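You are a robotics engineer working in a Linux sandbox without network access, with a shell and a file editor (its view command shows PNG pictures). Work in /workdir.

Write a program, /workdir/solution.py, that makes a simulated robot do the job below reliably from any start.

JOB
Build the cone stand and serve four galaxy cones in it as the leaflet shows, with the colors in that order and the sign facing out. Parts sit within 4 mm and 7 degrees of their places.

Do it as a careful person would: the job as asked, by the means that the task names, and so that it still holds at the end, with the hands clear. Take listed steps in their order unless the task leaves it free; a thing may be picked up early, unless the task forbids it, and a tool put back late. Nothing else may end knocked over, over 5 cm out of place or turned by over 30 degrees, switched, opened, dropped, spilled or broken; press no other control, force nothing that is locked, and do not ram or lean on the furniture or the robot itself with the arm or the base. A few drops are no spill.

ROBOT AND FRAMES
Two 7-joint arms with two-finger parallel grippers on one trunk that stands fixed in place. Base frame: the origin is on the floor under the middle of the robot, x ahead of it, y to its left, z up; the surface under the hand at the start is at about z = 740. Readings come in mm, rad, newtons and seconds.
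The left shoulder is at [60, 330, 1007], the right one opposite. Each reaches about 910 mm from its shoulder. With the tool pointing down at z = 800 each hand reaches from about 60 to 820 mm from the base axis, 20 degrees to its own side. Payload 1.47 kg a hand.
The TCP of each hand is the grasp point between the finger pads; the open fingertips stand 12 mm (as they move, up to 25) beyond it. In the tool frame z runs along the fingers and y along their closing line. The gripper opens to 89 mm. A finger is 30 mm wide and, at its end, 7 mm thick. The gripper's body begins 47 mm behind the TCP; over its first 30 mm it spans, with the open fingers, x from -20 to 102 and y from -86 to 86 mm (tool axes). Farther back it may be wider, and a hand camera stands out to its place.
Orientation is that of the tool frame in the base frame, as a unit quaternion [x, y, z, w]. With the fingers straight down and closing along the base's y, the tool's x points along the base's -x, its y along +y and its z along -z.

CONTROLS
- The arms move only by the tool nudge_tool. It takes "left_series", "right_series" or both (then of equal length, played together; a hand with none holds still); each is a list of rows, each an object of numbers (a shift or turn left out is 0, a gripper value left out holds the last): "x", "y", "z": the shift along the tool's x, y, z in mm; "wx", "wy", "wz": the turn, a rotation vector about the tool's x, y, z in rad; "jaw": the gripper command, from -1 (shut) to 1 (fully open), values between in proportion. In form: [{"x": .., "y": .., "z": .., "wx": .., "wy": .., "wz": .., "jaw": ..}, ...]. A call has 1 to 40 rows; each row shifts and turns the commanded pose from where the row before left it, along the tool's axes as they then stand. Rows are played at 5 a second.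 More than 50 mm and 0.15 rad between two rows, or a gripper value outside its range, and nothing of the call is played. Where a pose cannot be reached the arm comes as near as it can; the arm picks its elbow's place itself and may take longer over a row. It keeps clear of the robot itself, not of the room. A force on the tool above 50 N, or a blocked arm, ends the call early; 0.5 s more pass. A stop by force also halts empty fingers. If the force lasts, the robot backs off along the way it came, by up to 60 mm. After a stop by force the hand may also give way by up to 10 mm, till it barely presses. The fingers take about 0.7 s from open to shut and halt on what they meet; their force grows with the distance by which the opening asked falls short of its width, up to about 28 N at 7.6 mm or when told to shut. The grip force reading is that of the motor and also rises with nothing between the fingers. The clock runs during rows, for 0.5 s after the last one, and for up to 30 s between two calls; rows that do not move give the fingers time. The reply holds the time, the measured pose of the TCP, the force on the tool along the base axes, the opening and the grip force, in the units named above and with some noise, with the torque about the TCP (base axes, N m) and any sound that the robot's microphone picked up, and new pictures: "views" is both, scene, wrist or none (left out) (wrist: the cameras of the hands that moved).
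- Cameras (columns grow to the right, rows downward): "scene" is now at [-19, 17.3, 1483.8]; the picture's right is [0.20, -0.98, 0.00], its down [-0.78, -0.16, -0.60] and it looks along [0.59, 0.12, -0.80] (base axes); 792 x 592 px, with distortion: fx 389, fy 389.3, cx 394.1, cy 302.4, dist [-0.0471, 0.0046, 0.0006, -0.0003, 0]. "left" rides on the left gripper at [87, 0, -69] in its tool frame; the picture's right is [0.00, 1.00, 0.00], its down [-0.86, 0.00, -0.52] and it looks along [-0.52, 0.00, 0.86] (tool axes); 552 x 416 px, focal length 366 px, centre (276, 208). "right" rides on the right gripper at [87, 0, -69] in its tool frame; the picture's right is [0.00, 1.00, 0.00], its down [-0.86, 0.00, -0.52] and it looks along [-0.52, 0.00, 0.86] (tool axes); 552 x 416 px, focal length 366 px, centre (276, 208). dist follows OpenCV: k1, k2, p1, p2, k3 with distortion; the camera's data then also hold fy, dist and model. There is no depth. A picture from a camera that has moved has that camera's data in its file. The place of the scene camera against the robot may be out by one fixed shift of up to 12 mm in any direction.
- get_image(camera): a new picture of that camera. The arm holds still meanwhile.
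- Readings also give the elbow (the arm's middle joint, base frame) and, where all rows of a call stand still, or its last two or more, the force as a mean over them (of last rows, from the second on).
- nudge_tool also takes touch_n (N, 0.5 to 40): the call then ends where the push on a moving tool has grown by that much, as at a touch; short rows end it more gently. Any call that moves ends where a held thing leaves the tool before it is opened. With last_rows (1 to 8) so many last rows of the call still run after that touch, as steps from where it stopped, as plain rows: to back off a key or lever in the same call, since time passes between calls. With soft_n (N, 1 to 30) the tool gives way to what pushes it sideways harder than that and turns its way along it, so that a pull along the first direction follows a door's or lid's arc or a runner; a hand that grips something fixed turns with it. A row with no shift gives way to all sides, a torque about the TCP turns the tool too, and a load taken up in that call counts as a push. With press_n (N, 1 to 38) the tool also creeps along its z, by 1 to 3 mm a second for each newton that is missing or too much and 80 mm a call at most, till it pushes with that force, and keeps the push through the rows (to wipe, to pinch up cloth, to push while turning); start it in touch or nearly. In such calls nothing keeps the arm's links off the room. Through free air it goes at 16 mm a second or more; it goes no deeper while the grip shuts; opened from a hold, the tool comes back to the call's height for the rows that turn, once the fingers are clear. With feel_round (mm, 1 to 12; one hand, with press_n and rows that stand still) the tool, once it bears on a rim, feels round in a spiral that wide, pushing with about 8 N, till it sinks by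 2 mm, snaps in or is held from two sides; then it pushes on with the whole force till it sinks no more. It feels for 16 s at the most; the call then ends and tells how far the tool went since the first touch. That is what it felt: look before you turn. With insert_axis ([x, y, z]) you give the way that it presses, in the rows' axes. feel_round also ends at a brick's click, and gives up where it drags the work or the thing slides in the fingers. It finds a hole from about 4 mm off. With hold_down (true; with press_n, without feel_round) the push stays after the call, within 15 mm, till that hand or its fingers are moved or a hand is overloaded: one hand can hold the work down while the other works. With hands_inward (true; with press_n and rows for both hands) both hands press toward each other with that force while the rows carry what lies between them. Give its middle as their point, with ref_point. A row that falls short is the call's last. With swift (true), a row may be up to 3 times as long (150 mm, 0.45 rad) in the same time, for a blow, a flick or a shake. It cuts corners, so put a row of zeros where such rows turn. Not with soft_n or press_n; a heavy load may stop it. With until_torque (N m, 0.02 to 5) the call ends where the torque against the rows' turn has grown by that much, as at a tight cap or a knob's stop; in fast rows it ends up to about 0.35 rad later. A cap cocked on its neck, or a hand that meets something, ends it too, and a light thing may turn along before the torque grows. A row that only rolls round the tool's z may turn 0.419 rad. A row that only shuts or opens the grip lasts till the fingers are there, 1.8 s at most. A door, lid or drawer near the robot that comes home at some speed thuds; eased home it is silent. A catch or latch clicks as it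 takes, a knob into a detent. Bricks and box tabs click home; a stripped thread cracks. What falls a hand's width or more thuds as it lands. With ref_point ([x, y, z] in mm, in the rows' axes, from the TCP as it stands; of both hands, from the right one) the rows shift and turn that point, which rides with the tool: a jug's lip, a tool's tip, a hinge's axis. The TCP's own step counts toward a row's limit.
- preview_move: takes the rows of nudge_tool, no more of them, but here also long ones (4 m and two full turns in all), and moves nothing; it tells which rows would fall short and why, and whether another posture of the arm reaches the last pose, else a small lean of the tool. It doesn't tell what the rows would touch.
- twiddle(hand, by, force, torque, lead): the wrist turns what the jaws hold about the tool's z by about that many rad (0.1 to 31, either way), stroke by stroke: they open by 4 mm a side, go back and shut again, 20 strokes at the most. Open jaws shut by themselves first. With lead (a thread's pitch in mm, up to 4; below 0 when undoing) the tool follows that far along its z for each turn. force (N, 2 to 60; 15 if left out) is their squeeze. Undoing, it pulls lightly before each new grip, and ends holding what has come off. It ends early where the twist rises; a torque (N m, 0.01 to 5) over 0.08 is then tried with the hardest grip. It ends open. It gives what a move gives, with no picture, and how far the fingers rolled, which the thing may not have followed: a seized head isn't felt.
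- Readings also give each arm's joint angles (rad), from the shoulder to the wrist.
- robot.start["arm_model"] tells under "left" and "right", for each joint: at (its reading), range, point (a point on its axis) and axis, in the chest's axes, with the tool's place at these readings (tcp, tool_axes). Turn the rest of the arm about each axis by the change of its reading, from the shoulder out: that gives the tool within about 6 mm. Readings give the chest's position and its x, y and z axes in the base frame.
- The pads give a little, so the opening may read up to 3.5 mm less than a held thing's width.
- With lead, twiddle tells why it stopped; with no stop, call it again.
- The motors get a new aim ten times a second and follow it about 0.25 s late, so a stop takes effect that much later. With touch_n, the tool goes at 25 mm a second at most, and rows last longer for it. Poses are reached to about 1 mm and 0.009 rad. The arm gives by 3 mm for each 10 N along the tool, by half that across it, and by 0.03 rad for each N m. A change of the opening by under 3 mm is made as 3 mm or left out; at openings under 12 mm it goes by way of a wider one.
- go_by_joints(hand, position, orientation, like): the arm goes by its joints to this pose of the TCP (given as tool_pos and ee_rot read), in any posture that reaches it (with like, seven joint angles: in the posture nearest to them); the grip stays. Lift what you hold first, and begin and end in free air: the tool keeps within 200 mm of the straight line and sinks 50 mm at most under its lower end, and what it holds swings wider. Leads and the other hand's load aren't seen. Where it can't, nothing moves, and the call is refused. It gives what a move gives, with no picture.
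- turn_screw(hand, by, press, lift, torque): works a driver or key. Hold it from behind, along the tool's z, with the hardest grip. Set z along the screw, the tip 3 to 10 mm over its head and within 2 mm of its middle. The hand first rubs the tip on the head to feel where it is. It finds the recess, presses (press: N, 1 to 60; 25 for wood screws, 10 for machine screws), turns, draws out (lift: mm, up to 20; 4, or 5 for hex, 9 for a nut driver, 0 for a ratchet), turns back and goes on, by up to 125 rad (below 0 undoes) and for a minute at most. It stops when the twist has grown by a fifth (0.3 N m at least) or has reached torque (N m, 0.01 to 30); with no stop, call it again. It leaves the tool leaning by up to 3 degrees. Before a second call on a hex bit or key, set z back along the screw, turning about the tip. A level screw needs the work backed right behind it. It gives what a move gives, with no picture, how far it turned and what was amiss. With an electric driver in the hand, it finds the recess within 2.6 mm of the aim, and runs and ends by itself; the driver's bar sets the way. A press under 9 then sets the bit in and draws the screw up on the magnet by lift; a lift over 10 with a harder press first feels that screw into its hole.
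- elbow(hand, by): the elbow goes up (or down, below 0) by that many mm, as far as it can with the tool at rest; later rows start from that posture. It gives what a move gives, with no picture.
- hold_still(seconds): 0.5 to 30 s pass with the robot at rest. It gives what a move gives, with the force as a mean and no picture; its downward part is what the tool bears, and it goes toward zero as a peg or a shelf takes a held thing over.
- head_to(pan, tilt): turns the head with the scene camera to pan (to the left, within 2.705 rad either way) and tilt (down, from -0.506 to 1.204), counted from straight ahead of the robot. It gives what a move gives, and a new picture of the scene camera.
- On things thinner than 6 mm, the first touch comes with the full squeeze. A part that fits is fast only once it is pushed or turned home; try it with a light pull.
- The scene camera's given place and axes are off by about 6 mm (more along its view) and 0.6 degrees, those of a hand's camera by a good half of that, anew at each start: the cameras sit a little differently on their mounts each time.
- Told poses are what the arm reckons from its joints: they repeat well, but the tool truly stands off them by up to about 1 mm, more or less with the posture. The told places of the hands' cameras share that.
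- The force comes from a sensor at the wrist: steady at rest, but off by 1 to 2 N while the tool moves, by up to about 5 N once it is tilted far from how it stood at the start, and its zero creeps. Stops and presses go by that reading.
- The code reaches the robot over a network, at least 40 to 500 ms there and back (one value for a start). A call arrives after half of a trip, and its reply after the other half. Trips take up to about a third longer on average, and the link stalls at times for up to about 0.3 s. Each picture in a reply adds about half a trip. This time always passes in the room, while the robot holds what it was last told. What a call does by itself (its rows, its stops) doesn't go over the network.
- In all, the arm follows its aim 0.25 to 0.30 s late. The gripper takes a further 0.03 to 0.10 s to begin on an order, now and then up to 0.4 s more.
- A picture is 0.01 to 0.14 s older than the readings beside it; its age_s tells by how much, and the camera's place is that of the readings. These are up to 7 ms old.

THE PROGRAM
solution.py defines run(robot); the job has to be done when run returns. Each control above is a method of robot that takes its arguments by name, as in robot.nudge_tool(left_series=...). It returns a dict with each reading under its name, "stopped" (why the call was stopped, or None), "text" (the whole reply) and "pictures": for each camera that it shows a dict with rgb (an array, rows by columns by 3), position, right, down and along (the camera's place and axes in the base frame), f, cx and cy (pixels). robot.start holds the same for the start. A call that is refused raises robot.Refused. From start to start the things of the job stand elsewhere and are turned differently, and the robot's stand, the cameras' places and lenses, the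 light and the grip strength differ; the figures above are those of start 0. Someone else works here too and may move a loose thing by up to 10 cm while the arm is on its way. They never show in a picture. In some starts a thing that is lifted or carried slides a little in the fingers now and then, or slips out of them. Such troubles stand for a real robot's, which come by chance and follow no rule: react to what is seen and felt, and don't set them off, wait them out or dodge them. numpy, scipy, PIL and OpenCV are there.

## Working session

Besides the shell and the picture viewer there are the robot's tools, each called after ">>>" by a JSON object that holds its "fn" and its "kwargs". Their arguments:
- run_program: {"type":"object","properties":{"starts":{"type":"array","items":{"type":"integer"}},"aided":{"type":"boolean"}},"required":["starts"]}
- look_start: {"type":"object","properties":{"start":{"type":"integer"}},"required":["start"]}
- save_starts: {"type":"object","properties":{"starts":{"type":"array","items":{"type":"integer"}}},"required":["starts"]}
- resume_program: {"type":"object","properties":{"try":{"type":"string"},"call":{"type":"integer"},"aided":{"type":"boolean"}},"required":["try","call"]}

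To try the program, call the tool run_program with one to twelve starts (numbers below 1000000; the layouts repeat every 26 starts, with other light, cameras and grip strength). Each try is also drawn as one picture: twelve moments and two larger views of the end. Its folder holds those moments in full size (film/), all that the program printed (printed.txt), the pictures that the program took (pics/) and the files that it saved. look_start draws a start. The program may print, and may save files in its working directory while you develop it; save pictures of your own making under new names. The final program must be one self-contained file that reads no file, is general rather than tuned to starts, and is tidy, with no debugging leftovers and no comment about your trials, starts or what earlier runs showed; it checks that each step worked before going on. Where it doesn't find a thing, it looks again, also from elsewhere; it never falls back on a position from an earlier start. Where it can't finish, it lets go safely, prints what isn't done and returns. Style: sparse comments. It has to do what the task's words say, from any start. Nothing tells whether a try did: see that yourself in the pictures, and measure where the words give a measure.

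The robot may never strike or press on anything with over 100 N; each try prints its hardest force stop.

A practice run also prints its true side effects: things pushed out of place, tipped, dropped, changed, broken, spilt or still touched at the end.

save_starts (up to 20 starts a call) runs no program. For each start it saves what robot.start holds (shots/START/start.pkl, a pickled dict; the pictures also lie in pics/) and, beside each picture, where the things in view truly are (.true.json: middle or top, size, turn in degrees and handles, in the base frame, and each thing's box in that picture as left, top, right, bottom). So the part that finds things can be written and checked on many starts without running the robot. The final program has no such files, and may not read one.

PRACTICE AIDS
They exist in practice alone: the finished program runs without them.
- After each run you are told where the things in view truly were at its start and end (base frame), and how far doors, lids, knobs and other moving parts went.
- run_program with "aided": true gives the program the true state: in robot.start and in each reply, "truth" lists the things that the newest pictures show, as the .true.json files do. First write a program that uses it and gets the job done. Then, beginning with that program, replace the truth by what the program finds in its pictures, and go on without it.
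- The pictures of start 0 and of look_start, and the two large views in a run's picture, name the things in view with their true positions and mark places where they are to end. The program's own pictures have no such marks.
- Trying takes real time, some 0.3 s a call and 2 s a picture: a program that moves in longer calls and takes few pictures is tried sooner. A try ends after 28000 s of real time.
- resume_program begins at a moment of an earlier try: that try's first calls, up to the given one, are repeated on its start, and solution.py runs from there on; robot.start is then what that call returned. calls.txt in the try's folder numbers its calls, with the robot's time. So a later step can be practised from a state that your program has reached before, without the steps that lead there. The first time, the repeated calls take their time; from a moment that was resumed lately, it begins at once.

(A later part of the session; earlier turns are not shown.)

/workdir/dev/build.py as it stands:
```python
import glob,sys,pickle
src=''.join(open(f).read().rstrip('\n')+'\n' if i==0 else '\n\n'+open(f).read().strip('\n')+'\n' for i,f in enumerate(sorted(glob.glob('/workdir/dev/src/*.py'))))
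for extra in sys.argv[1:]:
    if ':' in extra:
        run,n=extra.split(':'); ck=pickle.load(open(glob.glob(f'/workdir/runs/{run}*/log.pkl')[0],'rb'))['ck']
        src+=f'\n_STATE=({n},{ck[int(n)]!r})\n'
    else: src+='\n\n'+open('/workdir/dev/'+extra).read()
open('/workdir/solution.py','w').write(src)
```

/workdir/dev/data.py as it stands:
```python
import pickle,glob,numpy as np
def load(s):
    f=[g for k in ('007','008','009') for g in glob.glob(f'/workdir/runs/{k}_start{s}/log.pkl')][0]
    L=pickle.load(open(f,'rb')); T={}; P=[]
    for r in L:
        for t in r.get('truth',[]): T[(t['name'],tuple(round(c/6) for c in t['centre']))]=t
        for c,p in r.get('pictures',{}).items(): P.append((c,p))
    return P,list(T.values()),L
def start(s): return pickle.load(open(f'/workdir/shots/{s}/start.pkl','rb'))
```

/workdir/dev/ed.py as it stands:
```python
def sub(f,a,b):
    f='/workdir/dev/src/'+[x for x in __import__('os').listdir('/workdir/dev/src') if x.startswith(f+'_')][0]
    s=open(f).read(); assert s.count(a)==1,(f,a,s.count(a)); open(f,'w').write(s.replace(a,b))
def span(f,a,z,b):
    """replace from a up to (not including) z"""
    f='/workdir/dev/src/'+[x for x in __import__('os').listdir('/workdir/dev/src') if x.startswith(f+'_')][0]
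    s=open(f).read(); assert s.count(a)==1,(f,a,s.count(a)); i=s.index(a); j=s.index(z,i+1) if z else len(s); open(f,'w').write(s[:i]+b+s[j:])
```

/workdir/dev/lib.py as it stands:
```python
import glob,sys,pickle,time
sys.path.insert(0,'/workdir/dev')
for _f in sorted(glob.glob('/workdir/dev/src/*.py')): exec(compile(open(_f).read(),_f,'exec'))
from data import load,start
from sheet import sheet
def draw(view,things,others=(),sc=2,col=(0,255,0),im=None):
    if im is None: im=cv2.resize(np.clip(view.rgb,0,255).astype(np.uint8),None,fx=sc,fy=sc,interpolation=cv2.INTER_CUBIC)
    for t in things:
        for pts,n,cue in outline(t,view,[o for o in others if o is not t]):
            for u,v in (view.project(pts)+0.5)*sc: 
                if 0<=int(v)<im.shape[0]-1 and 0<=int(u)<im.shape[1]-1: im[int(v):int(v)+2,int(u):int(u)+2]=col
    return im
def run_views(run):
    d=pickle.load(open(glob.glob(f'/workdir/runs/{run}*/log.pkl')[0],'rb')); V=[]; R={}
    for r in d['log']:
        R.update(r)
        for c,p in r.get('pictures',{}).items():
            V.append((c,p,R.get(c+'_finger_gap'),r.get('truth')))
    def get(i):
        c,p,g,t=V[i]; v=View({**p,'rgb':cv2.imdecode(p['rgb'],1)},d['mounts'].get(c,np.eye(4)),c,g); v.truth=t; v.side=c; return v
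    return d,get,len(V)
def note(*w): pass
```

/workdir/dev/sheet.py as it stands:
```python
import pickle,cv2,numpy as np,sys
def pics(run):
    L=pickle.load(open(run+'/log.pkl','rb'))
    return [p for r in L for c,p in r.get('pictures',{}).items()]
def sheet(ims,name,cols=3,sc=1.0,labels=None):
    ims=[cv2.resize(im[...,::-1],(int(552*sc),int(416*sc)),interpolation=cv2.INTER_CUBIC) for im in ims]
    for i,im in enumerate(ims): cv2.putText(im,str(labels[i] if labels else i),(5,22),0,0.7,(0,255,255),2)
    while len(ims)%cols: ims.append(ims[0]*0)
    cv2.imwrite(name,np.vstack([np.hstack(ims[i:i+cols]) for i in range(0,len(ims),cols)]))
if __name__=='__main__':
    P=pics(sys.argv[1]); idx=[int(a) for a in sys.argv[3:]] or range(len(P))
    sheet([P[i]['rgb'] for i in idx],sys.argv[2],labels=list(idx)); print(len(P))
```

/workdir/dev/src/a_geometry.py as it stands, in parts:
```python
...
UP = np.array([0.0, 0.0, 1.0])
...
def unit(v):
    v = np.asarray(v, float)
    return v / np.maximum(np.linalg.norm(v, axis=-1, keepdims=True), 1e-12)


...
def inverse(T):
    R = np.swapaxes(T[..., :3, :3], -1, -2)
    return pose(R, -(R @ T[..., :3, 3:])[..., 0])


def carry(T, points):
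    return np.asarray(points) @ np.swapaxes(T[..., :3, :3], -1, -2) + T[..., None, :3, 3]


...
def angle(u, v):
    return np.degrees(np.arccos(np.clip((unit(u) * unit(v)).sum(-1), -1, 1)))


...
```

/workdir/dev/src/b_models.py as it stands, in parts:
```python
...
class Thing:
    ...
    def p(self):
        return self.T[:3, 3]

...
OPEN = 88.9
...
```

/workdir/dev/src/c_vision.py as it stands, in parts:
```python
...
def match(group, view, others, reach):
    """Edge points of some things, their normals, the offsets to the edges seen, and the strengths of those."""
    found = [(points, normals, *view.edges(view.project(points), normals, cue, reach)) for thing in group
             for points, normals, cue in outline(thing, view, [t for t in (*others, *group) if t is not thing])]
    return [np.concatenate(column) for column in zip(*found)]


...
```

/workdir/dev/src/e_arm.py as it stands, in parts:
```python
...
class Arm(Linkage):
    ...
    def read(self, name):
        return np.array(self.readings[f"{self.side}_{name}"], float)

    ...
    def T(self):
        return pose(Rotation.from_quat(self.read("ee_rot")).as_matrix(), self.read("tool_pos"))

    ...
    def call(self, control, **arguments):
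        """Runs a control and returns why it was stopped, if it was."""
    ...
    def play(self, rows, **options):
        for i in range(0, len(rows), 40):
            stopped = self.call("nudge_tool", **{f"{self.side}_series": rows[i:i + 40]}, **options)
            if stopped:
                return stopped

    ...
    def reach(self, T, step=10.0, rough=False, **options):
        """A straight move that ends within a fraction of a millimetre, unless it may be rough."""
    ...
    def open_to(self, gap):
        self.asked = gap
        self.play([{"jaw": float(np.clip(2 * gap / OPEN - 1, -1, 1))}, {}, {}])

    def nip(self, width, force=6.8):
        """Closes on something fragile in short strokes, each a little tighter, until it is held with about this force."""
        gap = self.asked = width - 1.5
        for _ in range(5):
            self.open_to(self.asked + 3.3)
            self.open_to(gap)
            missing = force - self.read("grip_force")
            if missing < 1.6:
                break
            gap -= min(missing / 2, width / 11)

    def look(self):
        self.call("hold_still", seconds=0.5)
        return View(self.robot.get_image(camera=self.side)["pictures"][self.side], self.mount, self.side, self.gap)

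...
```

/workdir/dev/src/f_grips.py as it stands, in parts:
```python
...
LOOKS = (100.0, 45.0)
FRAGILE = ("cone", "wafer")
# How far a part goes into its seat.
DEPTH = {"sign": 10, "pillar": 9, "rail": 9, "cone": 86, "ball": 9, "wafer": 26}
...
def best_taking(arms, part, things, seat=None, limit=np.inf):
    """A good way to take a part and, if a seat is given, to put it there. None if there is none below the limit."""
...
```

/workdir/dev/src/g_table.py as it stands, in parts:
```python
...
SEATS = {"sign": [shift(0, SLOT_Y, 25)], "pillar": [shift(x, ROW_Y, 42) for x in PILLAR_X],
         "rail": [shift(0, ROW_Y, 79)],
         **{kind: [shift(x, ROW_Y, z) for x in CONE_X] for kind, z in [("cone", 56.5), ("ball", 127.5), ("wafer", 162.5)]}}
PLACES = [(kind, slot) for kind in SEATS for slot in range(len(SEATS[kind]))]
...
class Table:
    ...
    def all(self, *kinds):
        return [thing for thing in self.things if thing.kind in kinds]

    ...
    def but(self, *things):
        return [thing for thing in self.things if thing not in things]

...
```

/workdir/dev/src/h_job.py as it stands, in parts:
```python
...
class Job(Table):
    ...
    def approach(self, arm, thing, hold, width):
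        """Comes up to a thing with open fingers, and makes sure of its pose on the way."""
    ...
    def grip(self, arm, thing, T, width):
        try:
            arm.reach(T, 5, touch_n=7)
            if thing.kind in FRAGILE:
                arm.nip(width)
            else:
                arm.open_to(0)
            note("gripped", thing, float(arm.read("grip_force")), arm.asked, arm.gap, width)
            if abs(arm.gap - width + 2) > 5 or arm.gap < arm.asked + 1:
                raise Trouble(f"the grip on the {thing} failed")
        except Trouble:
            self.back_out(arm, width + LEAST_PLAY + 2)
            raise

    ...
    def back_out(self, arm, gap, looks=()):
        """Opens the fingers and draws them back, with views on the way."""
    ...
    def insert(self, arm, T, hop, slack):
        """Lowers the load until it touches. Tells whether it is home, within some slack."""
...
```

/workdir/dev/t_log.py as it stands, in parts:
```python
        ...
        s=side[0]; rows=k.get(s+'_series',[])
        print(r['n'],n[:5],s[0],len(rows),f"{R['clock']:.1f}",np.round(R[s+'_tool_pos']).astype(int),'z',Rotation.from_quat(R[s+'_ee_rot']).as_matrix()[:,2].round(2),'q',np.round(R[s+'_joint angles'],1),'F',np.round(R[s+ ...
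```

```bash
cd /workdir/dev; cat > /tmp/t2.py <<'E'
import glob,pickle,sys,re
import numpy as np
st=set(pickle.load(open('/workdir/shots/3/start.pkl','rb')))|{'truth','call','n','stopped','left_mean force','right_mean force'}
for run,rng in (('030_start2',[(271,277),(313,319),(359,363),(623,629),(671,677)]),('030_start29',[(288,290),(808,811)]),('030_start32',[(385,387),(453,456)])):
    d=pickle.load(open(f'/workdir/runs/{run}/log.pkl','rb')); L={r['n']:r for r in d['log']}
    for a,b in rng:
        out=[]
        for n in range(a,b+1):
            r=L[n]; k=[k for k in r['call'][1] if 'series' in k][0]; rows=r['call'][1][k]; s=k[:-7]
            j=[x['jaw'] for x in rows if 'jaw' in x]
            prev=[L[m] for m in range(n-1,n-4,-1) if 'clock' in L[m]][0]
            out.append(f"{(j[-1]+1)*44.45 if j else -1:.1f}>{r[s+'_finger_gap']}/{r[s+'_grip_force']} t{r['clock']-prev['clock']:.1f} F{np.linalg.norm(r[s+'_force']):.0f} "+str({k:v for k,v in r.items() if k not in st} or ''))
        print(run,*out,sep=' | ')
E
python3 /tmp/t2.py
```

```text
030_start2 | -1.0>64.4/0.1 t0.8 F1 {"left joints allow a turn about the tool's z of": [3.491, -4.014]} | 52.0>51.5/0.1 t1.3 F1 {"left joints allow a turn about the tool's z of": [3.491, -4.014]} | 48.7>49.5/2.8 t1.2 F1 {"left joints allow a turn about the tool's z of": [3.491, -4.014]} | 52.0>52.5/0.1 t1.2 F1 {"left joints allow a turn about the tool's z of": [3.491, -4.014]} | 46.7>48.8/5.0 t1.4 F2 {"left joints allow a turn about the tool's z of": [3.491, -4.014]} | 50.0>48.8/4.9 t1.2 F1 {"left joints allow a turn about the tool's z of": [3.491, -4.014]} | 45.8>48.8/7.0 t1.4 F1 {"left joints allow a turn about the tool's z of": [3.491, -4.014]}
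030_start2 | -1.0>64.0/0.0 t0.8 F0 {"left joints allow a turn about the tool's z of": [3.491, -3.491]} | 52.0>52.1/0.1 t1.4 F0 {"left joints allow a turn about the tool's z of": [3.491, -3.491]} | 48.7>48.5/0.1 t1.7 F0 {"left joints allow a turn about the tool's z of": [3.491, -3.491], 'stopped in row 3 (left hand)': 'the held thing left the tool; the commanded pose is now the measured one'} | 52.0>52.5/0.0 t1.2 F0 {"left joints allow a turn about the tool's z of": [3.491, -3.491]} | 45.3>45.9/1.5 t1.4 F0 {"left joints allow a turn about the tool's z of": [3.491, -3.491]} | 48.6>48.8/0.1 t1.2 F0 {"left joints allow a turn about the tool's z of": [3.491, -3.491]} | 42.7>45.2/5.7 t1.4 F1 {"left joints allow a turn about the tool's z of": [3.491, -3.491]}
030_start2 | -1.0>63.7/0.0 t0.8 F0 {"left joints allow a turn about the tool's z of": [4.189, -2.269]} | 52.0>51.5/0.0 t1.4 F0 {"left joints allow a turn about the tool's z of": [4.189, -2.269]} | 48.7>49.2/0.2 t1.3 F0 {"left joints allow a turn about the tool's z of": [4.189, -2.269]} | 52.0>52.1/0.0 t1.2 F0 {"left joints allow a turn about the tool's z of": [4.189, -2.269]} | 45.4>47.9/7.0 t1.4 F1 {"left joints allow a turn about the tool's z of": [4.189, -2.269]}
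030_start2 | -1.0>28.7/0.0 t1.0 F1 {"right joints allow a turn about the tool's z of": [3.665, -4.363]} | 12.8>12.9/0.0 t1.5 F1 {"right joints allow a turn about the tool's z of": [3.665, -4.363]} | 9.5>9.2/1.2 t1.7 F1 {"right joints allow a turn about the tool's z of": [3.665, -4.363], 'stopped in row 3 (right hand)': 'the held thing left the tool; the commanded pose is now the measured one'} | 12.8>13.2/0.2 t1.2 F1 {"right joints allow a turn about the tool's z of": [3.665, -4.363]} | 8.5>9.2/1.8 t1.4 F1 {"right joints allow a turn about the tool's z of": [3.665, -4.363]} | 11.8>11.9/0.1 t1.2 F2 {"right joints allow a turn about the tool's z of": [3.665, -4.363]} | 7.5>8.9/15.3 t1.6 F1 {"right joints allow a turn about the tool's z of": [3.665, -4.363]}
030_start2 | -1.0>28.7/0.2 t0.9 F1 {"right joints allow a turn about the tool's z of": [3.665, -3.665]} | 12.8>12.9/0.1 t1.4 F1 {"right joints allow a turn about the tool's z of": [3.665, -3.665]} | 9.5>19.1/0.0 t1.6 F1 {"right joints allow a turn about the tool's z of": [3.665, -3.665], 'stopped in row 3 (right hand)': 'the held thing left the tool; the commanded pose is now the measured one'} | 12.8>13.2/0.1 t1.2 F1 {"right joints allow a turn about the tool's z of": [3.665, -3.665]} | 8.5>9.2/1.4 t1.5 F1 {"right joints allow a turn about the tool's z of": [3.665, -3.665]} | 11.8>11.9/0.2 t1.2 F1 {"right joints allow a turn about the tool's z of": [3.665, -3.665]} | 7.5>8.9/15.1 t1.2 F1 {"right joints allow a turn about the tool's z of": [3.665, -3.665]}
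030_start29 | -1.0>64.0/0.0 t0.8 F1 {"left joints allow a turn about the tool's z of": [3.316, -3.491]} | 52.0>52.1/0.1 t1.4 F1 {"left joints allow a turn about the tool's z of": [3.316, -3.491]} | 48.7>49.1/9.0 t1.3 F0 {"left joints allow a turn about the tool's z of": [3.316, -3.491]}
030_start29 | 12.8>12.4/0.0 t1.5 F2 {"right joints allow a turn about the tool's z of": [3.491, -3.84]} | 9.5>10.8/2.6 t1.2 F2 {"right joints allow a turn about the tool's z of": [3.491, -3.84]} | 12.8>13.5/0.2 t1.3 F2 {"right joints allow a turn about the tool's z of": [3.491, -3.84]} | 8.5>10.0/10.5 t1.4 F2 {"right joints allow a turn about the tool's z of": [3.491, -3.84]}
030_start32 | -1.0>64.0/0.0 t0.8 F0 {"left joints allow a turn about the tool's z of": [0.873, -5.76]} | 52.0>52.1/0.0 t1.4 F0 {"left joints allow a turn about the tool's z of": [0.873, -5.76]} | 48.7>49.3/13.2 t1.7 F1 {"left joints allow a turn about the tool's z of": [0.873, -5.76]}
030_start32 | 52.0>52.5/0.0 t1.4 F1 {"left joints allow a turn about the tool's z of": [5.411, -1.047]} | 48.7>49.7/3.3 t1.2 F1 {"left joints allow a turn about the tool's z of": [5.411, -1.047]} | 52.0>52.5/0.0 t1.2 F1 {"left joints allow a turn about the tool's z of": [5.411, -1.047]} | 46.9>49.3/5.8 t1.3 F1 {"left joints allow a turn about the tool's z of": [5.411, -1.047]}
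```

```bash
cd /workdir/dev; cat > x1.py <<'E'
def _build(self):
    def rd(a): return f'{a.gap:.1f}/{float(a.read("grip_force")):.0f}'
    def go(a,g,extra=2):
        a.asked=g; s=a.play([{"jaw":float(2*g/OPEN-1)}]+[{}]*extra); return rd(a)+('!' if s else '')
    a=self.arms[0]
    for k in range(8):
        go(a,64); o=[go(a,52),go(a,48.7,0)]
        for i in range(3): a.call('hold_still',seconds=0.5); o.append(rd(a))
        print('air',*o)
    for kind,recipes in (('cone',[(52,46.9),(55,46.9),(52,46)]),('wafer',[(12.8,8.5),(15,8.5),(12.8,8),(16,7.5)])):
        for rec,c in zip(recipes,sorted(self.all(kind),key=lambda c:c.p[0])):
            t=best_taking(self.arms,c,self.but(c)); a=t.arm; hold=t.spin@t.hold
            self.approach(a,c,hold,t.width); a.reach(c.T@hold,5,touch_n=7); out=[]; wide=a.asked
            for i in range(8):
                go(a,wide-0.3*i); x=go(a,rec[0]); y=go(a,rec[1]); a.call('hold_still',seconds=1.5); out.append(f'{x[:4]},{y},{rd(a)}')
            print(kind,round(t.width,1),rec,*out); self.back_out(a,wide)
Job.build=_build
E
python3 build.py h.py x1.py 026_start32:294
```

```text
(no output)
```

>>> {"fn": "resume_program", "kwargs": {"try": "026_start32", "call": 294}}

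```text
start 32: the program ran to its end; ended at 995 s after 391 calls; force stops 0; side effects: none; picture: runs/031_start32/film.png
truly, at the start (base frame, mm): cone stand base middle [511.0, 140.0, 749.0], turned -40.0 degrees; galaxy sign middle [866.0, -238.0, 772.0], turned -94.0 degrees; stand pillar middle [494.0, -145.0, 782.0], turned -151.0 degrees; stand pillar middle [692.0, -58.0, 782.0], turned -83.0 degrees; holed rail middle [701.0, 371.0, 764.0], turned 0.0 degrees; waffle cone middle [384.0, 441.0, 754.0], turned 23.0 degrees; blue ice cream ball middle [405.0, -247.0, 762.0], turned 23.0 degrees; wafer roll middle [683.0, -257.0, 783.0], turned -94.0 degrees; waffle cone middle [734.0, 252.0, 754.0], turned 20.0 degrees; pink ice cream ball middle [503.0, -73.0, 762.0], turned 178.0 degrees; wafer roll middle [719.0, -260.0, 783.0], turned -94.0 degrees; waffle cone middle [704.0, 516.0, 764.0], turned 164.0 degrees; black ice cream ball middle [588.0, -83.0, 762.0], turned -89.0 degrees; wafer roll middle [755.0, -263.0, 783.0], turned -94.0 degrees; waffle cone middle [897.0, 490.0, 757.0], turned 64.0 degrees; purple ice cream ball middle [611.0, -199.0, 771.0], turned 139.0 degrees
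truly, at the end (base frame, mm): cone stand base middle [511.0, 140.0, 749.0], turned -40.0 degrees; galaxy sign middle [484.0, 107.0, 774.0], turned -40.0 degrees; stand pillar middle [407.0, 246.0, 791.0], turned -111.0 degrees; stand pillar middle [633.0, 56.0, 791.0], turned -74.0 degrees; holed rail middle [520.0, 151.0, 828.0], turned -40.0 degrees; waffle cone middle [384.0, 444.0, 754.0], turned 25.0 degrees; blue ice cream ball middle [405.0, -247.0, 762.0], turned 23.0 degrees; wafer roll middle [680.0, -258.0, 783.0], turned -95.0 degrees; waffle cone middle [732.0, 254.0, 754.0], turned 25.0 degrees; pink ice cream ball middle [503.0, -73.0, 762.0], turned 178.0 degrees; wafer roll middle [715.0, -261.0, 783.0], turned -94.0 degrees; waffle cone middle [704.0, 515.0, 765.0], turned 164.0 degrees; black ice cream ball middle [588.0, -83.0, 762.0], turned -89.0 degrees; wafer roll middle [751.0, -263.0, 783.0], turned -97.0 degrees; waffle cone middle [897.0, 490.0, 757.0], turned 64.0 degrees; purple ice cream ball middle [608.0, -200.0, 771.0], turned 139.0 degrees
air 52.5/0 48.3/0 48.3/0 48.3/0 48.3/0
air 52.5/0 48.3/0 48.3/0 48.3/0 48.3/0
air 52.5/0 48.3/0 48.3/0 48.3/0 48.3/0
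air 52.5/0 48.3/0 48.3/0 48.3/0 48.3/0
air 52.5/0 48.3/0 48.3/0 48.3/0 48.3/0
air 52.5/0 48.3/0 48.3/0 48.3/0 48.3/0
air 52.5/0 48.3/0 48.3/0 48.3/0 48.3/0
air 52.5/0 48.3/0 48.3/0 48.3/0 48.3/0
cone 50.2 (52, 46.9) 52.5,49.3/6,49.3/6 52.1,48.3/2,48.3/2 52.1,48.3/2,48.3/3 52.1,48.3/2,48.3/3 52.1,48.3/2,48.3/2 52.1,48.3/2,48.3/2 52.1,48.3/3,48.3/3 52.1,48.3/3,48.3/2
cone 50.2 (55, 46.9) 55.3,48.3/2,48.3/3 55.3,47.9/4,47.9/4 54.9,48.3/3,48.3/3 55.3,48.3/2,48.3/2 55.3,48.3/2,48.3/2 55.3,47.9/4,47.9/4 54.9,48.3/3,48.3/3 55.3,48.3/2,48.3/3
cone 50.2 (52, 46) 52.1,48.6/7,48.6/7 52.5,49.3/7,49.3/7 51.4,49.3/7,49.3/7 51.4,49.3/8,49.3/7 51.4,49.3/8,49.3/7 51.4,49.3/7,49.3/7 51.4,49.3/7,49.3/7 51.4,49.3/7,49.3/7
wafer 11.0 (12.8, 8.5) 13.3,10.8/5,10.8/4 12.2,10.8/4,10.8/4 12.2,10.8/4,10.8/4 12.2,10.8/4,10.8/4 12.2,10.8/4,10.8/4 12.2,10.8/4,10.8/4 12.2,10.8/4,10.8/4 12.2,10.8/4,10.8/4
wafer 11.0 (15, 8.5) 15.0,10.8/4,10.8/4 15.0,10.8/3,10.8/4 15.0,10.8/3,10.8/3 15.0,10.1/10,10.1/10 15.0,10.1/4,10.1/4 14.7,9.4/11,9.4/10 14.3,9.1/12,9.1/11 15.0,9.1/1,9.1/1
wafer 11.0 (12.8, 8) 13.3,10.1/11,10.1/10 12.2,10.1/11,10.1/12 13.3,10.1/12,10.1/12 13.3,10.1/4,10.1/4 12.9,10.1/5,10.1/5 12.2,10.1/6,10.1/5 12.2,10.1/6,10.1/6 12.2,9.4/13,9.4/12
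wafer 11.0 (16, 7.5) 16.1,9.4/11,9.4/10 16.1,9.4/4,9.4/4 16.4,9.4/6,9.4/5 16.1,9.1/12,9.1/12 16.4,9.1/5,9.1/5 15.7,9.1/4,9.1/4 16.1,8.8/13,8.8/14 16.1,8.4/15,8.4/14
The stand is built and the four cones are served.
```

```bash
cd /workdir/dev; export OMP_NUM_THREADS=1 OPENBLAS_NUM_THREADS=1
cat > /tmp/e.py <<'E'
import sys; sys.path.insert(0,'/workdir/dev')
from ed import *
span('e','    def nip(self','    def look(self','''    def nip(self, width, pinch):
        """Closes on something fragile with a short stroke, to an opening that is less than its width by the pinch."""
        for _ in range(2):
            self.open_to(width + 1.8)
            self.open_to(width - pinch)
            if self.gap - self.asked > 0.4 * pinch:
                break
            width = self.gap + 0.5

''')
sub('f','FRAGILE = ("cone", "wafer")\n','# By how much the fingers pinch the things that the full squeeze would break.\nPINCH = {"cone": 4.2, "wafer": 2.5}\n')
sub('h','''            if thing.kind in FRAGILE:
                arm.nip(width)''','''            if thing.kind in PINCH:
                arm.nip(width, PINCH[thing.kind])''')
E
python3 /tmp/e.py; cat t_ev.py; python3 t_ev.py 030_start2 129 130 37 && cp /tmp/a.png /tmp/b.png; python3 t_ev.py 030_start32 99 102 29 && cp /tmp/a.png /tmp/c.png;  python3 t_ev.py 030_start29 163 124 149; python3 -c "
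import cv2
a=[cv2.imread(f'/tmp/{x}.png')[:374] for x in 'bca']; cv2.imwrite('/tmp/a.png',cv2.vconcat(a))"
```

```text
from lib import *
d,get,n=run_views(sys.argv[1]); ims=[]; lab=[]
for a in sys.argv[2:]:
    i=int(a); v=get(i); im=None
    for w,pi,kind,T0,T1,oth in d['ev']:
        if pi==i: im=draw(v,[Thing(kind,T1)],[Thing(*o) for o in oth] if w=='renew' else [],im=im,col=(0,255,0) if w=='weigh' else (0,255,255))
    ims.append(im if im is not None else v.rgb.astype(np.uint8)); lab.append(a)
sheet(ims,'/tmp/a.png',4 if len(ims)>6 else 3,0.72 if len(ims)>6 else 0.9,lab)
```

View /tmp/a.png

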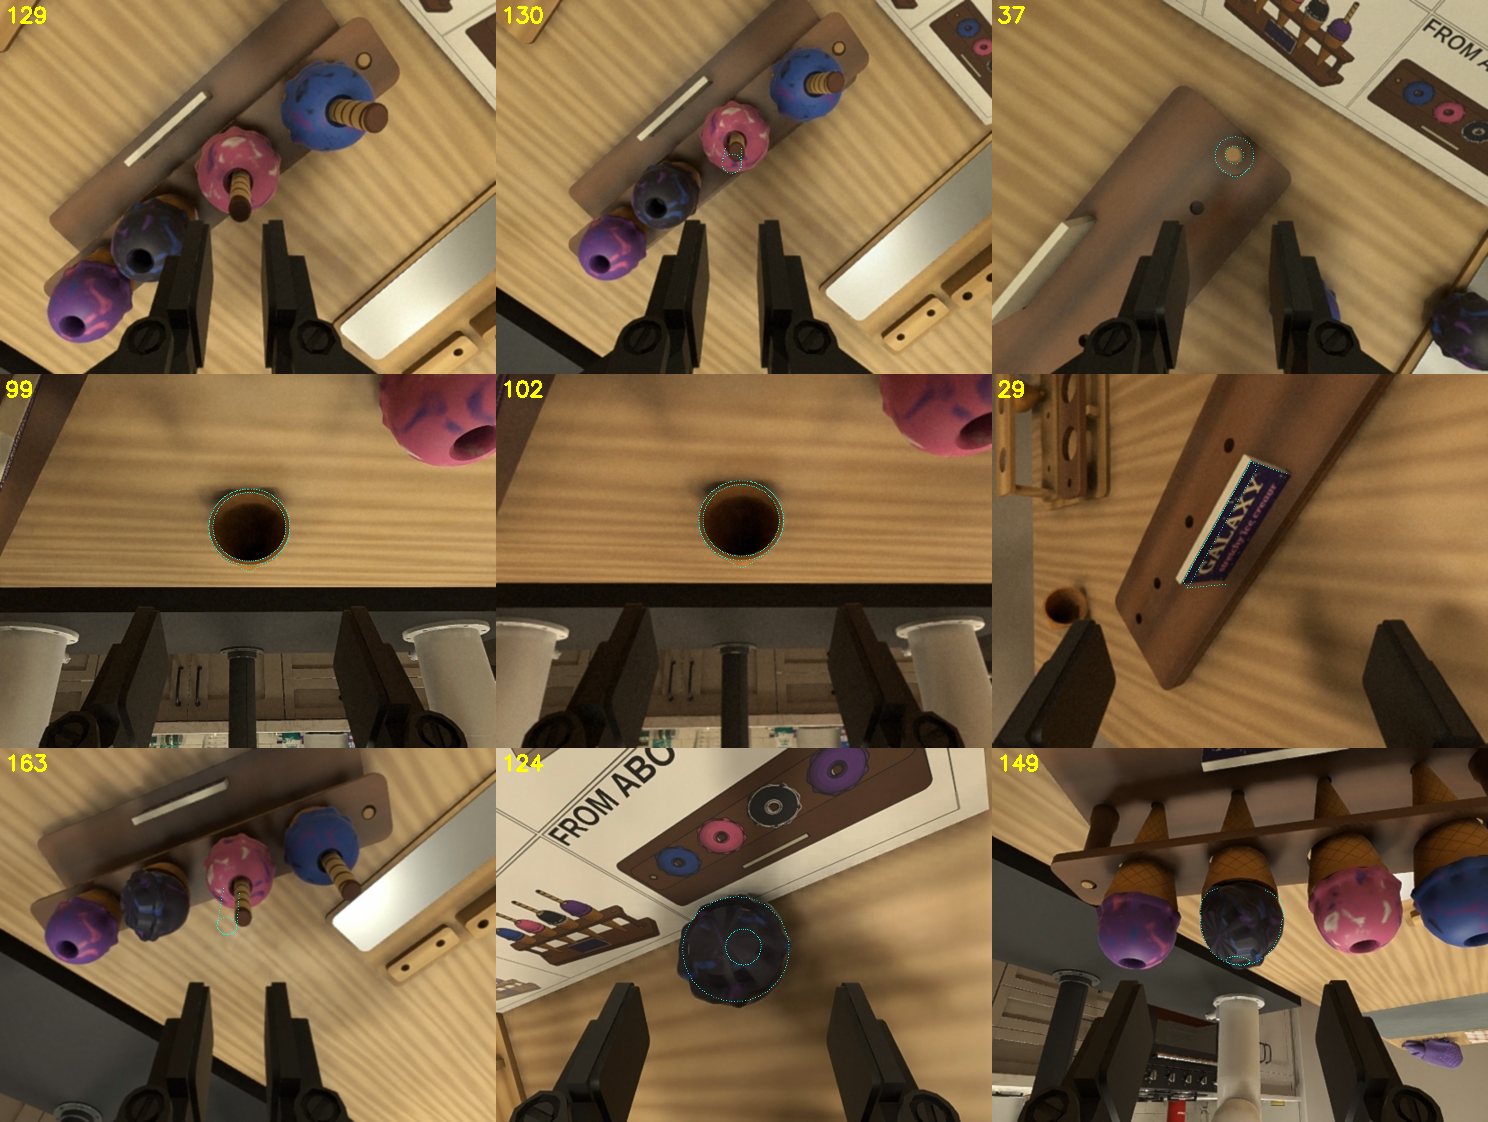

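```bash
cd /workdir/dev; export OMP_NUM_THREADS=1 OPENBLAS_NUM_THREADS=1; sed -n '/plan pink/,/plan wafer/p' ../runs/030_start2/notes.txt | grep -v "step\|plan\|gripped" | cut -c1-140 | head -28; cat > t_end.py <<'E'
"""offsets of parts from their nominal places (in the base's frame), from the last truth seen"""
from lib import *
for f in sorted(sum([glob.glob(f'/workdir/runs/{a}*/log.pkl') for a in sys.argv[1:]],[])):
    d=pickle.load(open(f,'rb')); base=[Thing(*w) for w in d['world'] if w[0]=='base'][0]; seen={}
    for r in d['log']:
        for x in r.get('truth') or []:
            k=[k for k,nm in dict(sign='sign',pillar='pillar',rail='rail',cone='waffle',ball='ball',wafer='wafer r').items() if nm in x['name']]
            if 'stand base' in x['name']: b=x
            if not k: continue
            p=carry(inverse(base.T),[x['centre']])[0]
            for i,S in enumerate(SEATS[k[0]]):
                if np.linalg.norm(p-S[:3,3])<12: seen[k[0],i]=(p-S[:3,3],x['tilt'])
    print(f.split('/')[-2],'base err',(base.p-b['centre']).round(1),*[f"{k[:2]}{i}:{o[0]:.0f},{o[1]:.0f}"+(f',z{o[2]:.0f}' if abs(o[2])>1.5 else '')+(f'/{t}°' if 1<t<179 else '') for (k,i),(o,t) in sorted(seen.items(),key=lambda s:PLACES.index(s[0])) if k not in('sign','pillar')])
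E
python3 t_end.py 024 025 026 030
```

```text
[470 p89 737s] renew pink ball [489.0, 41.1, 762.3] d[-0.0, -0.9, 0.2] 2.1deg 0.84 err[-1.0, 0.1, 0.3] tilt2.4/0
[475 p90 742s] renew pink ball [489.0, 40.8, 762.7] d[-0.0, -0.3, 0.4] 1.1deg 0.77 err[-1.0, -0.2, 0.7] tilt3.1/0
[485 p92 754s] still pink ball [488.3, 41.3, 827.5] d[0,0,0] 0.0deg 1.0 err[-0.7, 0.3, -0.5] tilt3.4/0
[488 p93 758s] still pink ball [574.7, 154.6, 909.2] d[0,0,0] 0.0deg 1.0 err[-0.3, 0.6, 0.2] tilt0.2/3
[488 p93 758s] stand base [542.6, 173.7, 749.0] d[-0.1, 0.5, -0.0] 0.0deg 0.87 504 err[-1.4, -0.3, 0.0] tilt0.1/0
[493 p93 765s] insert ball [0.0, 0.0] 1.19 True [0.6, 0.3, 0.7]
[500 p95 773s] renew pink ball [578.7, 155.6, 877.8] d[4.0, -0.6, 0.2] 1.7deg 0.69 err[-1.3, -0.4, 0.8] tilt1.4/2
[508 p96 791s] renew purple ball [674.5, -256.4, 762.6] d[-0.3, -0.1, 0.2] 1.8deg 0.79 err[-1.5, 0.6, 0.6] tilt1.8/0
[513 p97 796s] renew purple ball [674.9, -256.0, 763.4] d[0.3, 0.3, 0.7] 0.5deg 0.75 err[-1.1, 1.0, 1.4] tilt1.3/0
[522 p99 808s] weigh purple ball [674.4, -256.0, 828.6] d[0.1, -0.1, 0.1] 2.6deg 0.78 err[-0.6, 0.0, 1.6] tilt1.7/1
[525 p100 813s] still purple ball [439.6, 172.2, 910.1] d[0,0,0] 0.0deg 1.0 err[-0.4, 0.2, 1.1] tilt0.5/1
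[525 p100 813s] stand base [542.2, 173.2, 749.0] d[-0.4, -0.5, 0.0] 0.0deg 0.90 450 err[-1.8, -0.8, 0.0] tilt0.1/0
[530 p100 821s] insert ball [0.0, 0.0] 1.34 True [-1.5, -0.4, 1.7]
[537 p102 829s] renew purple ball [439.0, 171.6, 878.0] d[-0.3, -1.4, 0.0] 2.2deg 0.85 err[-1.0, 0.6, 1.0] tilt1.9/1
[545 p103 853s] renew blue ball [618.3, 30.3, 762.6] d[0.4, -0.9, -0.2] 2.9deg 0.82 err[-0.7, 0.3, 0.6] tilt2.3/0
[550 p104 858s] renew blue ball [618.2, 30.5, 762.1] d[-0.1, 0.2, -0.5] 0.3deg 0.79 err[-0.8, 0.5, 0.1] tilt2.3/0
[560 p106 870s] still blue ball [616.9, 30.0, 827.3] d[0,0,0] 0.0deg 1.0 err[-2.1, -0.0, -0.7] tilt2.2/1
[563 p107 874s] still blue ball [641.0, 146.7, 909.3] d[0,0,0] 0.0deg 1.0 err[-2.0, 0.7, -0.7] tilt0.1/1
[563 p107 874s] stand base [542.7, 173.8, 749.0] d[0.5, 0.6, -0.0] 0.0deg 0.94 540 err[-1.3, -0.2, 0.0] tilt0.1/0
[568 p107 881s] insert ball [0.0, 0.0] -0.07 True [0.6, -0.6, 1.3]
[575 p109 889s] renew blue ball [641.9, 143.4, 876.9] d[-1.1, -3.6, 0.6] 2.9deg 0.75 err[-1.1, 0.4, -0.1] tilt2.9/1
[580 p110 909s] renew black ball [674.6, -80.5, 771.5] d[-0.2, -0.4, 0.2] 0.3deg 0.68 err[-1.4, 0.5, 0.5] tilt1.1/0
[585 p111 914s] renew black ball [674.9, -80.3, 772.4] d[0.3, 0.3, 0.8] 1.4deg 0.58 err[-1.1, 0.7, 1.4] tilt1.7/0
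[595 p113 927s] still black ball [673.4, -81.3, 837.7] d[0,0,0] 0.0deg 1.0 err[-0.6, -0.3, 0.7] tilt1.8/1
[598 p114 932s] still black ball [505.5, 164.0, 908.9] d[0,0,0] 0.0deg 1.0 err[-0.5, -0.0, 0.9] tilt0.3/1
[598 p114 932s] stand base [542.3, 173.6, 749.0] d[-0.4, -0.2, 0.0] 0.0deg 0.86 153 err[-1.7, -0.4, 0.0] tilt0.1/0
[603 p114 939s] insert ball [0.0, 0.0] 0.90 True [-0.8, 0.2, 1.7]
[610 p116 947s] renew black ball [505.1, 166.7, 877.9] d[-2.6, 2.6, 0.4] 0.5deg 0.63 err[-0.9, -0.3, 0.9] tilt0.6/1
024_start0 base err [-1.2  0.8  0.4]
024_start1 base err [1.6 0.1 1. ]
025_start0 base err [-0.9  0.9  0.4] ra0:0,-1 co0:-1,-2/2° co1:1,-0 co2:1,-2 co3:-0,-0 ba0:-2,-5/2° ba1:1,1 ba2:2,-3 ba3:-1,-0
025_start1 base err [1.1 1.  0.8] ra0:-1,-1 co0:-1,-0/2° co1:-2,-1/2° co2:-1,-0/2° co3:0,-2,z-2 ba0:-2,2/2° ba1:-4,-3/2° ba2:-1,1/2° ba3:2,-2 wa0:-1,3/2° wa1:-4,-5/2° wa2:-3,3/2°
026_start29 base err [-0.3 -0.8  0.5] ra0:-1,0 co0:-1,1/2° co1:-2,1 co2:-0,0 co3:-1,-0 ba0:-4,3/2° ba1:-4,3 ba2:0,2 ba3:-2,1 wa0:-5,5/2° wa1:-5,4 wa2:1,1
026_start32 base err [-0.3  0.2  0.5] ra0:0,0 co0:-0,1 co1:-1,-0 co2:0,-1
030_start2 base err [-1.3  0.5  0. ] ra0:-1,1 co0:-1,1 co1:-3,1/2° co2:0,0 co3:-0,2 ba0:-4,3 ba1:-5,-1/2° ba2:1,-1 ba3:-0,3 wa0:-3,2 wa1:-7,-1/2°
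030_start29 base err [-0.1 -0.3  0.5] ra0:-0,0 co0:-0,-0 co1:-1,0/2° co2:-0,-1/2° co3:-2,1 ba0:1,2 ba1:-5,-1/2° ba2:-5,-1/130° ba3:-2,1 wa0:1,2 wa1:-7,-2/2°
030_start32 base err [-0.5  0.5  0.6] ra0:1,0 co0:1,0 co1:1,-0 co2:1,1
```

```bash
cd /workdir/dev; export OMP_NUM_THREADS=1 OPENBLAS_NUM_THREADS=1; cat > t_rel.py <<'E'
from lib import *
import re
for f in sorted(sum([glob.glob(f'/workdir/runs/{a}*/log.pkl') for a in sys.argv[2:]],[])):
    d=pickle.load(open(f,'rb')); L={r['n']:r for r in d['log']}; kind=sys.argv[1]
    for l in open(f.replace('log.pkl','notes.txt')):
        m=re.match(rf'\[(\d+) .*insert {kind} .*\] (-?[\d.]+) ',l)
        if m and float(m[2])<4:
            n=int(m[1]); s=[k for k in L[n]['call'][1] if 'series' in k][0][:-7]; R=Rotation.from_quat(L[n][s+'_ee_rot']).as_matrix(); tcp=np.array(L[n][s+'_tool_pos'])
            P=[]
            for i in range(n-1,n+5):
                c=[x for x in L[i].get('truth') or [] if {'cone':'waffle'}.get(kind,kind) in x['name']]
                if c: x=min(c,key=lambda x:np.linalg.norm(tcp-x['centre'])); P.append((i-n,x['centre'],x['tilt']))
            ax=unit(R[:,1]*[1,1,0]); ay=np.cross(ax,UP)*np.sign(np.cross(ax,UP)@R[:,0])
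            print(f.split('/')[-2],n,s[0],f'tilt{angle(R[:,2],-UP):.0f}','F',np.round(L[n][s+'_force'],1),*[f"{i}:({np.subtract(p,P[0][1])@ay:.0f},{np.subtract(p,P[0][1])@ax:.0f},{p[2]}){t}" for i,p,t in P[1:]])
E
python3 t_rel.py ball 025 026 030
```

```text
025_start0 429 l tilt20 F [-0.8  0.1  0.5] 0:(0,1,877.0)2 1:(-1,-1,877.0)1 2:(-1,-1,877.0)1 3:(-1,-1,877.0)1 4:(-1,-1,877.0)1
025_start0 468 r tilt11 F [-0.9  0.2  1.3] 0:(-0,-1,878.0)3 1:(-3,2,877.0)2 2:(-3,2,877.0)2 3:(-3,2,877.0)2 4:(-3,2,877.0)2
025_start0 503 r tilt0 F [-0.4  0.4  1.6] 0:(-0,-1,877.0)1 1:(3,2,877.0)1 2:(3,2,877.0)1 3:(3,2,877.0)1 4:(3,2,877.0)1
025_start0 540 r tilt40 F [-1.3  0.9  3. ] 0:(0,-1,877.0)1 1:(-1,-0,877.0)1 2:(-1,-0,877.0)1 3:(-1,-0,877.0)1 4:(-1,-0,877.0)1
025_start0 631 r tilt20 F [-0.4  0.4  1.5] 0:(1,1,877.0)2 1:(-4,3,877.0)2 2:(-4,3,877.0)2 3:(-4,3,877.0)2 4:(-4,3,877.0)2
025_start1 601 r tilt0 F [ 0.  -0.2  1. ] 0:(0,0,877.0)2 1:(-1,3,877.0)2 2:(-1,3,877.0)2 3:(-1,3,877.0)2 4:(-1,3,877.0)2
025_start1 639 l tilt1 F [0.  0.  1.1] 0:(1,1,878.0)3 1:(2,2,877.0)1 2:(2,2,877.0)1 3:(2,2,877.0)1 4:(2,2,877.0)1
025_start1 674 r tilt0 F [-1.   1.1  2. ] 0:(0,0,877.0)2 1:(-1,-2,877.0)2 2:(-1,-2,877.0)2 3:(-1,-2,877.0)2 4:(-1,-2,877.0)2
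025_start1 711 r tilt1 F [0.  0.8 2.3] 0:(0,1,877.0)1 1:(-2,-1,877.0)2 2:(-2,-1,877.0)2 3:(-2,-1,877.0)2 4:(-2,-1,877.0)2
026_start29 684 l tilt10 F [-0.2 -0.8  0.9] 0:(1,-1,877.0)2 1:(4,1,877.0)1 2:(4,1,877.0)1 3:(4,1,877.0)1 4:(4,1,877.0)1
026_start29 721 l tilt0 F [-0.1 -0.7  1. ] 0:(1,0,877.0)1 1:(1,3,877.0)1 2:(1,3,877.0)1 3:(1,3,877.0)1 4:(1,3,877.0)1
026_start29 758 r tilt0 F [1.1 0.8 2.1] 0:(-2,2,877.0)0 1:(-5,1,877.0)2 2:(-5,1,877.0)2 3:(-5,1,877.0)2 4:(-5,1,877.0)2
026_start29 796 l tilt2 F [ 0.7 -0.3  1.9] 0:(0,-2,879.0)5 1:(2,0,877.0)1 2:(2,0,877.0)1 3:(2,0,877.0)1 4:(2,0,877.0)1
030_start2 493 l tilt0 F [0.6 0.3 0.7] 0:(-1,-0,878.0)3 1:(-1,-4,877.0)2 2:(-1,-5,877.0)2 3:(-1,-5,877.0)2 4:(-1,-5,877.0)2
030_start2 530 r tilt2 F [-1.5 -0.4  1.7] 0:(1,-1,877.0)1 1:(-1,-1,877.0)1 2:(-1,-1,877.0)1 3:(-1,-1,877.0)1 4:(-1,-1,877.0)1
030_start2 568 l tilt0 F [ 0.6 -0.6  1.3] 0:(1,-1,877.0)1 1:(3,2,877.0)1 2:(3,2,877.0)1 3:(3,2,877.0)1 4:(3,2,877.0)1
030_start2 603 r tilt1 F [-0.8  0.2  1.7] 0:(0,0,877.0)0 1:(-3,-2,877.0)1 2:(-3,-2,877.0)1 3:(-3,-2,877.0)1 4:(-3,-2,877.0)1
030_start29 516 l tilt0 F [ 0.1 -0.8  0.6] 0:(0,0,878.0)4 1:(3,-1,877.0)2 2:(3,-1,877.0)2 3:(3,-1,877.0)2 4:(3,-1,877.0)2
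030_start29 553 r tilt0 F [0.9 0.3 0.8] 0:(0,0,877.0)1 1:(0,0,877.0)1 2:(0,0,877.0)1 3:(0,0,877.0)1 4:(0,0,877.0)1
030_start29 590 r tilt0 F [0.7 0.3 1.8] 0:(-1,-1,877.0)1 1:(-2,-0,877.0)1 2:(-2,-0,877.0)1 3:(-2,-0,877.0)1 4:(-2,-0,877.0)1
```

```bash
cd /workdir/dev; export OMP_NUM_THREADS=1 OPENBLAS_NUM_THREADS=1; sed -n '/plan sign/,/plan pillar/p' ../runs/030_start32/notes.txt | grep -v "step" | cut -c1-140 | head -36; python3 t_ev.py 030_start32 22 23 26 30 31 33
```

```text
[73 p21 113s] plan sign@[869, -238, 771] 0 True 15.43 right 6.00
[80 p22 160s] renew sign [869.1, -236.6, 770.8] d[0.3, 1.0, 0.2] 0.4deg 1.00 err[3.1, 1.4, -1.2] tilt1.2/0
[85 p23 165s] renew sign [869.2, -236.4, 770.6] d[0.1, 0.1, -0.2] 0.2deg 0.99 err[3.2, 1.6, -1.4] tilt1.3/0
[89 p23 171s] gripped sign@[869, -236, 771] 23.70 0 5.90 6.00
[95 p25 179s] still sign [856.1, -235.2, 829.2] d[0,0,0] 0.0deg 1.0 err[3.1, 1.8, -1.8] tilt18.5/18
[98 p26 185s] still sign [484.7, 107.2, 809.3] d[0,0,0] 0.0deg 1.0 err[-0.3, 2.2, -2.7] tilt0.3/1
[98 p26 185s] stand base [511.7, 140.0, 749.6] d[0.0, -0.4, -0.0] 0.0deg 0.92 157 err[0.7, 0.0, 0.6] tilt0.1/0
[103 p26 191s] insert sign [0.0, 0.0] 5.07 True [-0.5, 0.2, 0.8]
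[106 p26 195s] insert sign [0.8, -0.6] 5.17 True [-0.2, -0.5, 0.2]
[109 p26 201s] insert sign [-0.8, 0.6] -3.33 True [-0.5, 0.9, 0.6]
[120 p29 215s] renew sign [483.6, 109.1, 768.5] d[0.1, -0.0, -2.8] 0.4deg 0.92 err[-0.4, 2.1, -5.5] tilt0.1/0
[120 p29 215s] plan sign@[484, 109, 769] 0 True 1.41 left 6.00
[128 p30 232s] renew sign [482.2, 108.1, 771.0] d[-1.4, -1.0, 2.5] 2.1deg 1.00 err[-1.8, 1.1, -3.0] tilt2.2/0
[133 p31 237s] renew sign [483.0, 107.7, 772.4] d[0.8, -0.4, 1.4] 0.7deg 1.00 err[-1.0, 0.7, -1.6] tilt1.5/0
[137 p31 242s] gripped sign@[483, 108, 772] 23.40 0 5.90 6.00
[143 p33 249s] still sign [483.6, 106.2, 838.1] d[0,0,0] 0.0deg 1.0 err[-1.4, 0.2, -2.9] tilt1.7/0
[146 p34 252s] still sign [484.0, 107.4, 808.6] d[0,0,0] 0.0deg 1.0 err[-1.0, 0.4, -2.4] tilt0.5/2
[146 p34 252s] stand base [510.9, 139.1, 749.6] d[-0.7, -1.0, -0.0] 0.0deg 0.93 234 err[-0.1, -0.9, 0.6] tilt0.1/0
[151 p34 258s] insert sign [0.0, 0.0] 5.96 True [-0.6, 0.3, 1.2]
[154 p34 262s] insert sign [0.8, -0.6] 6.06 True [-0.4, 0.2, 1.2]
[157 p34 266s] insert sign [-0.8, 0.6] 5.06 True [-0.2, 0.0, 0.7]
[162 p35 272s] still sign [483.6, 106.3, 808.7] d[0,0,0] 0.0deg 1.0 err[-1.4, 0.3, -2.3] tilt0.4/2
[162 p35 272s] stand base [510.9, 139.1, 749.6] d[-0.0, -0.0, -0.0] 0.0deg 0.99 218 err[-0.1, -0.9, 0.6] tilt0.1/0
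[167 p35 278s] insert sign [0.0, 0.0] 5.96 True [-0.3, 0.3, 1.4]
[170 p35 283s] insert sign [0.8, -0.6] 5.86 True [-0.4, 0.1, 1.1]
[173 p35 287s] insert sign [-0.8, 0.6] 4.36 True [0.1, -0.1, 0.1]
[176 p35 291s] insert sign [1.5, -1.3] 6.16 True [-0.4, -0.1, 0.8]
[179 p35 297s] insert sign [-1.5, 1.3] -1.44 True [-0.1, 0.0, 1.3]
[190 p38 312s] renew sign [483.6, 106.8, 774.1] d[0.9, -1.0, 1.0] 0.6deg 0.74 err[0.6, -0.2, 0.1] tilt0.1/0
[190 p38 312s] plan pillar@[496, -144, 782] 0 True 0.54 right 21.95
```

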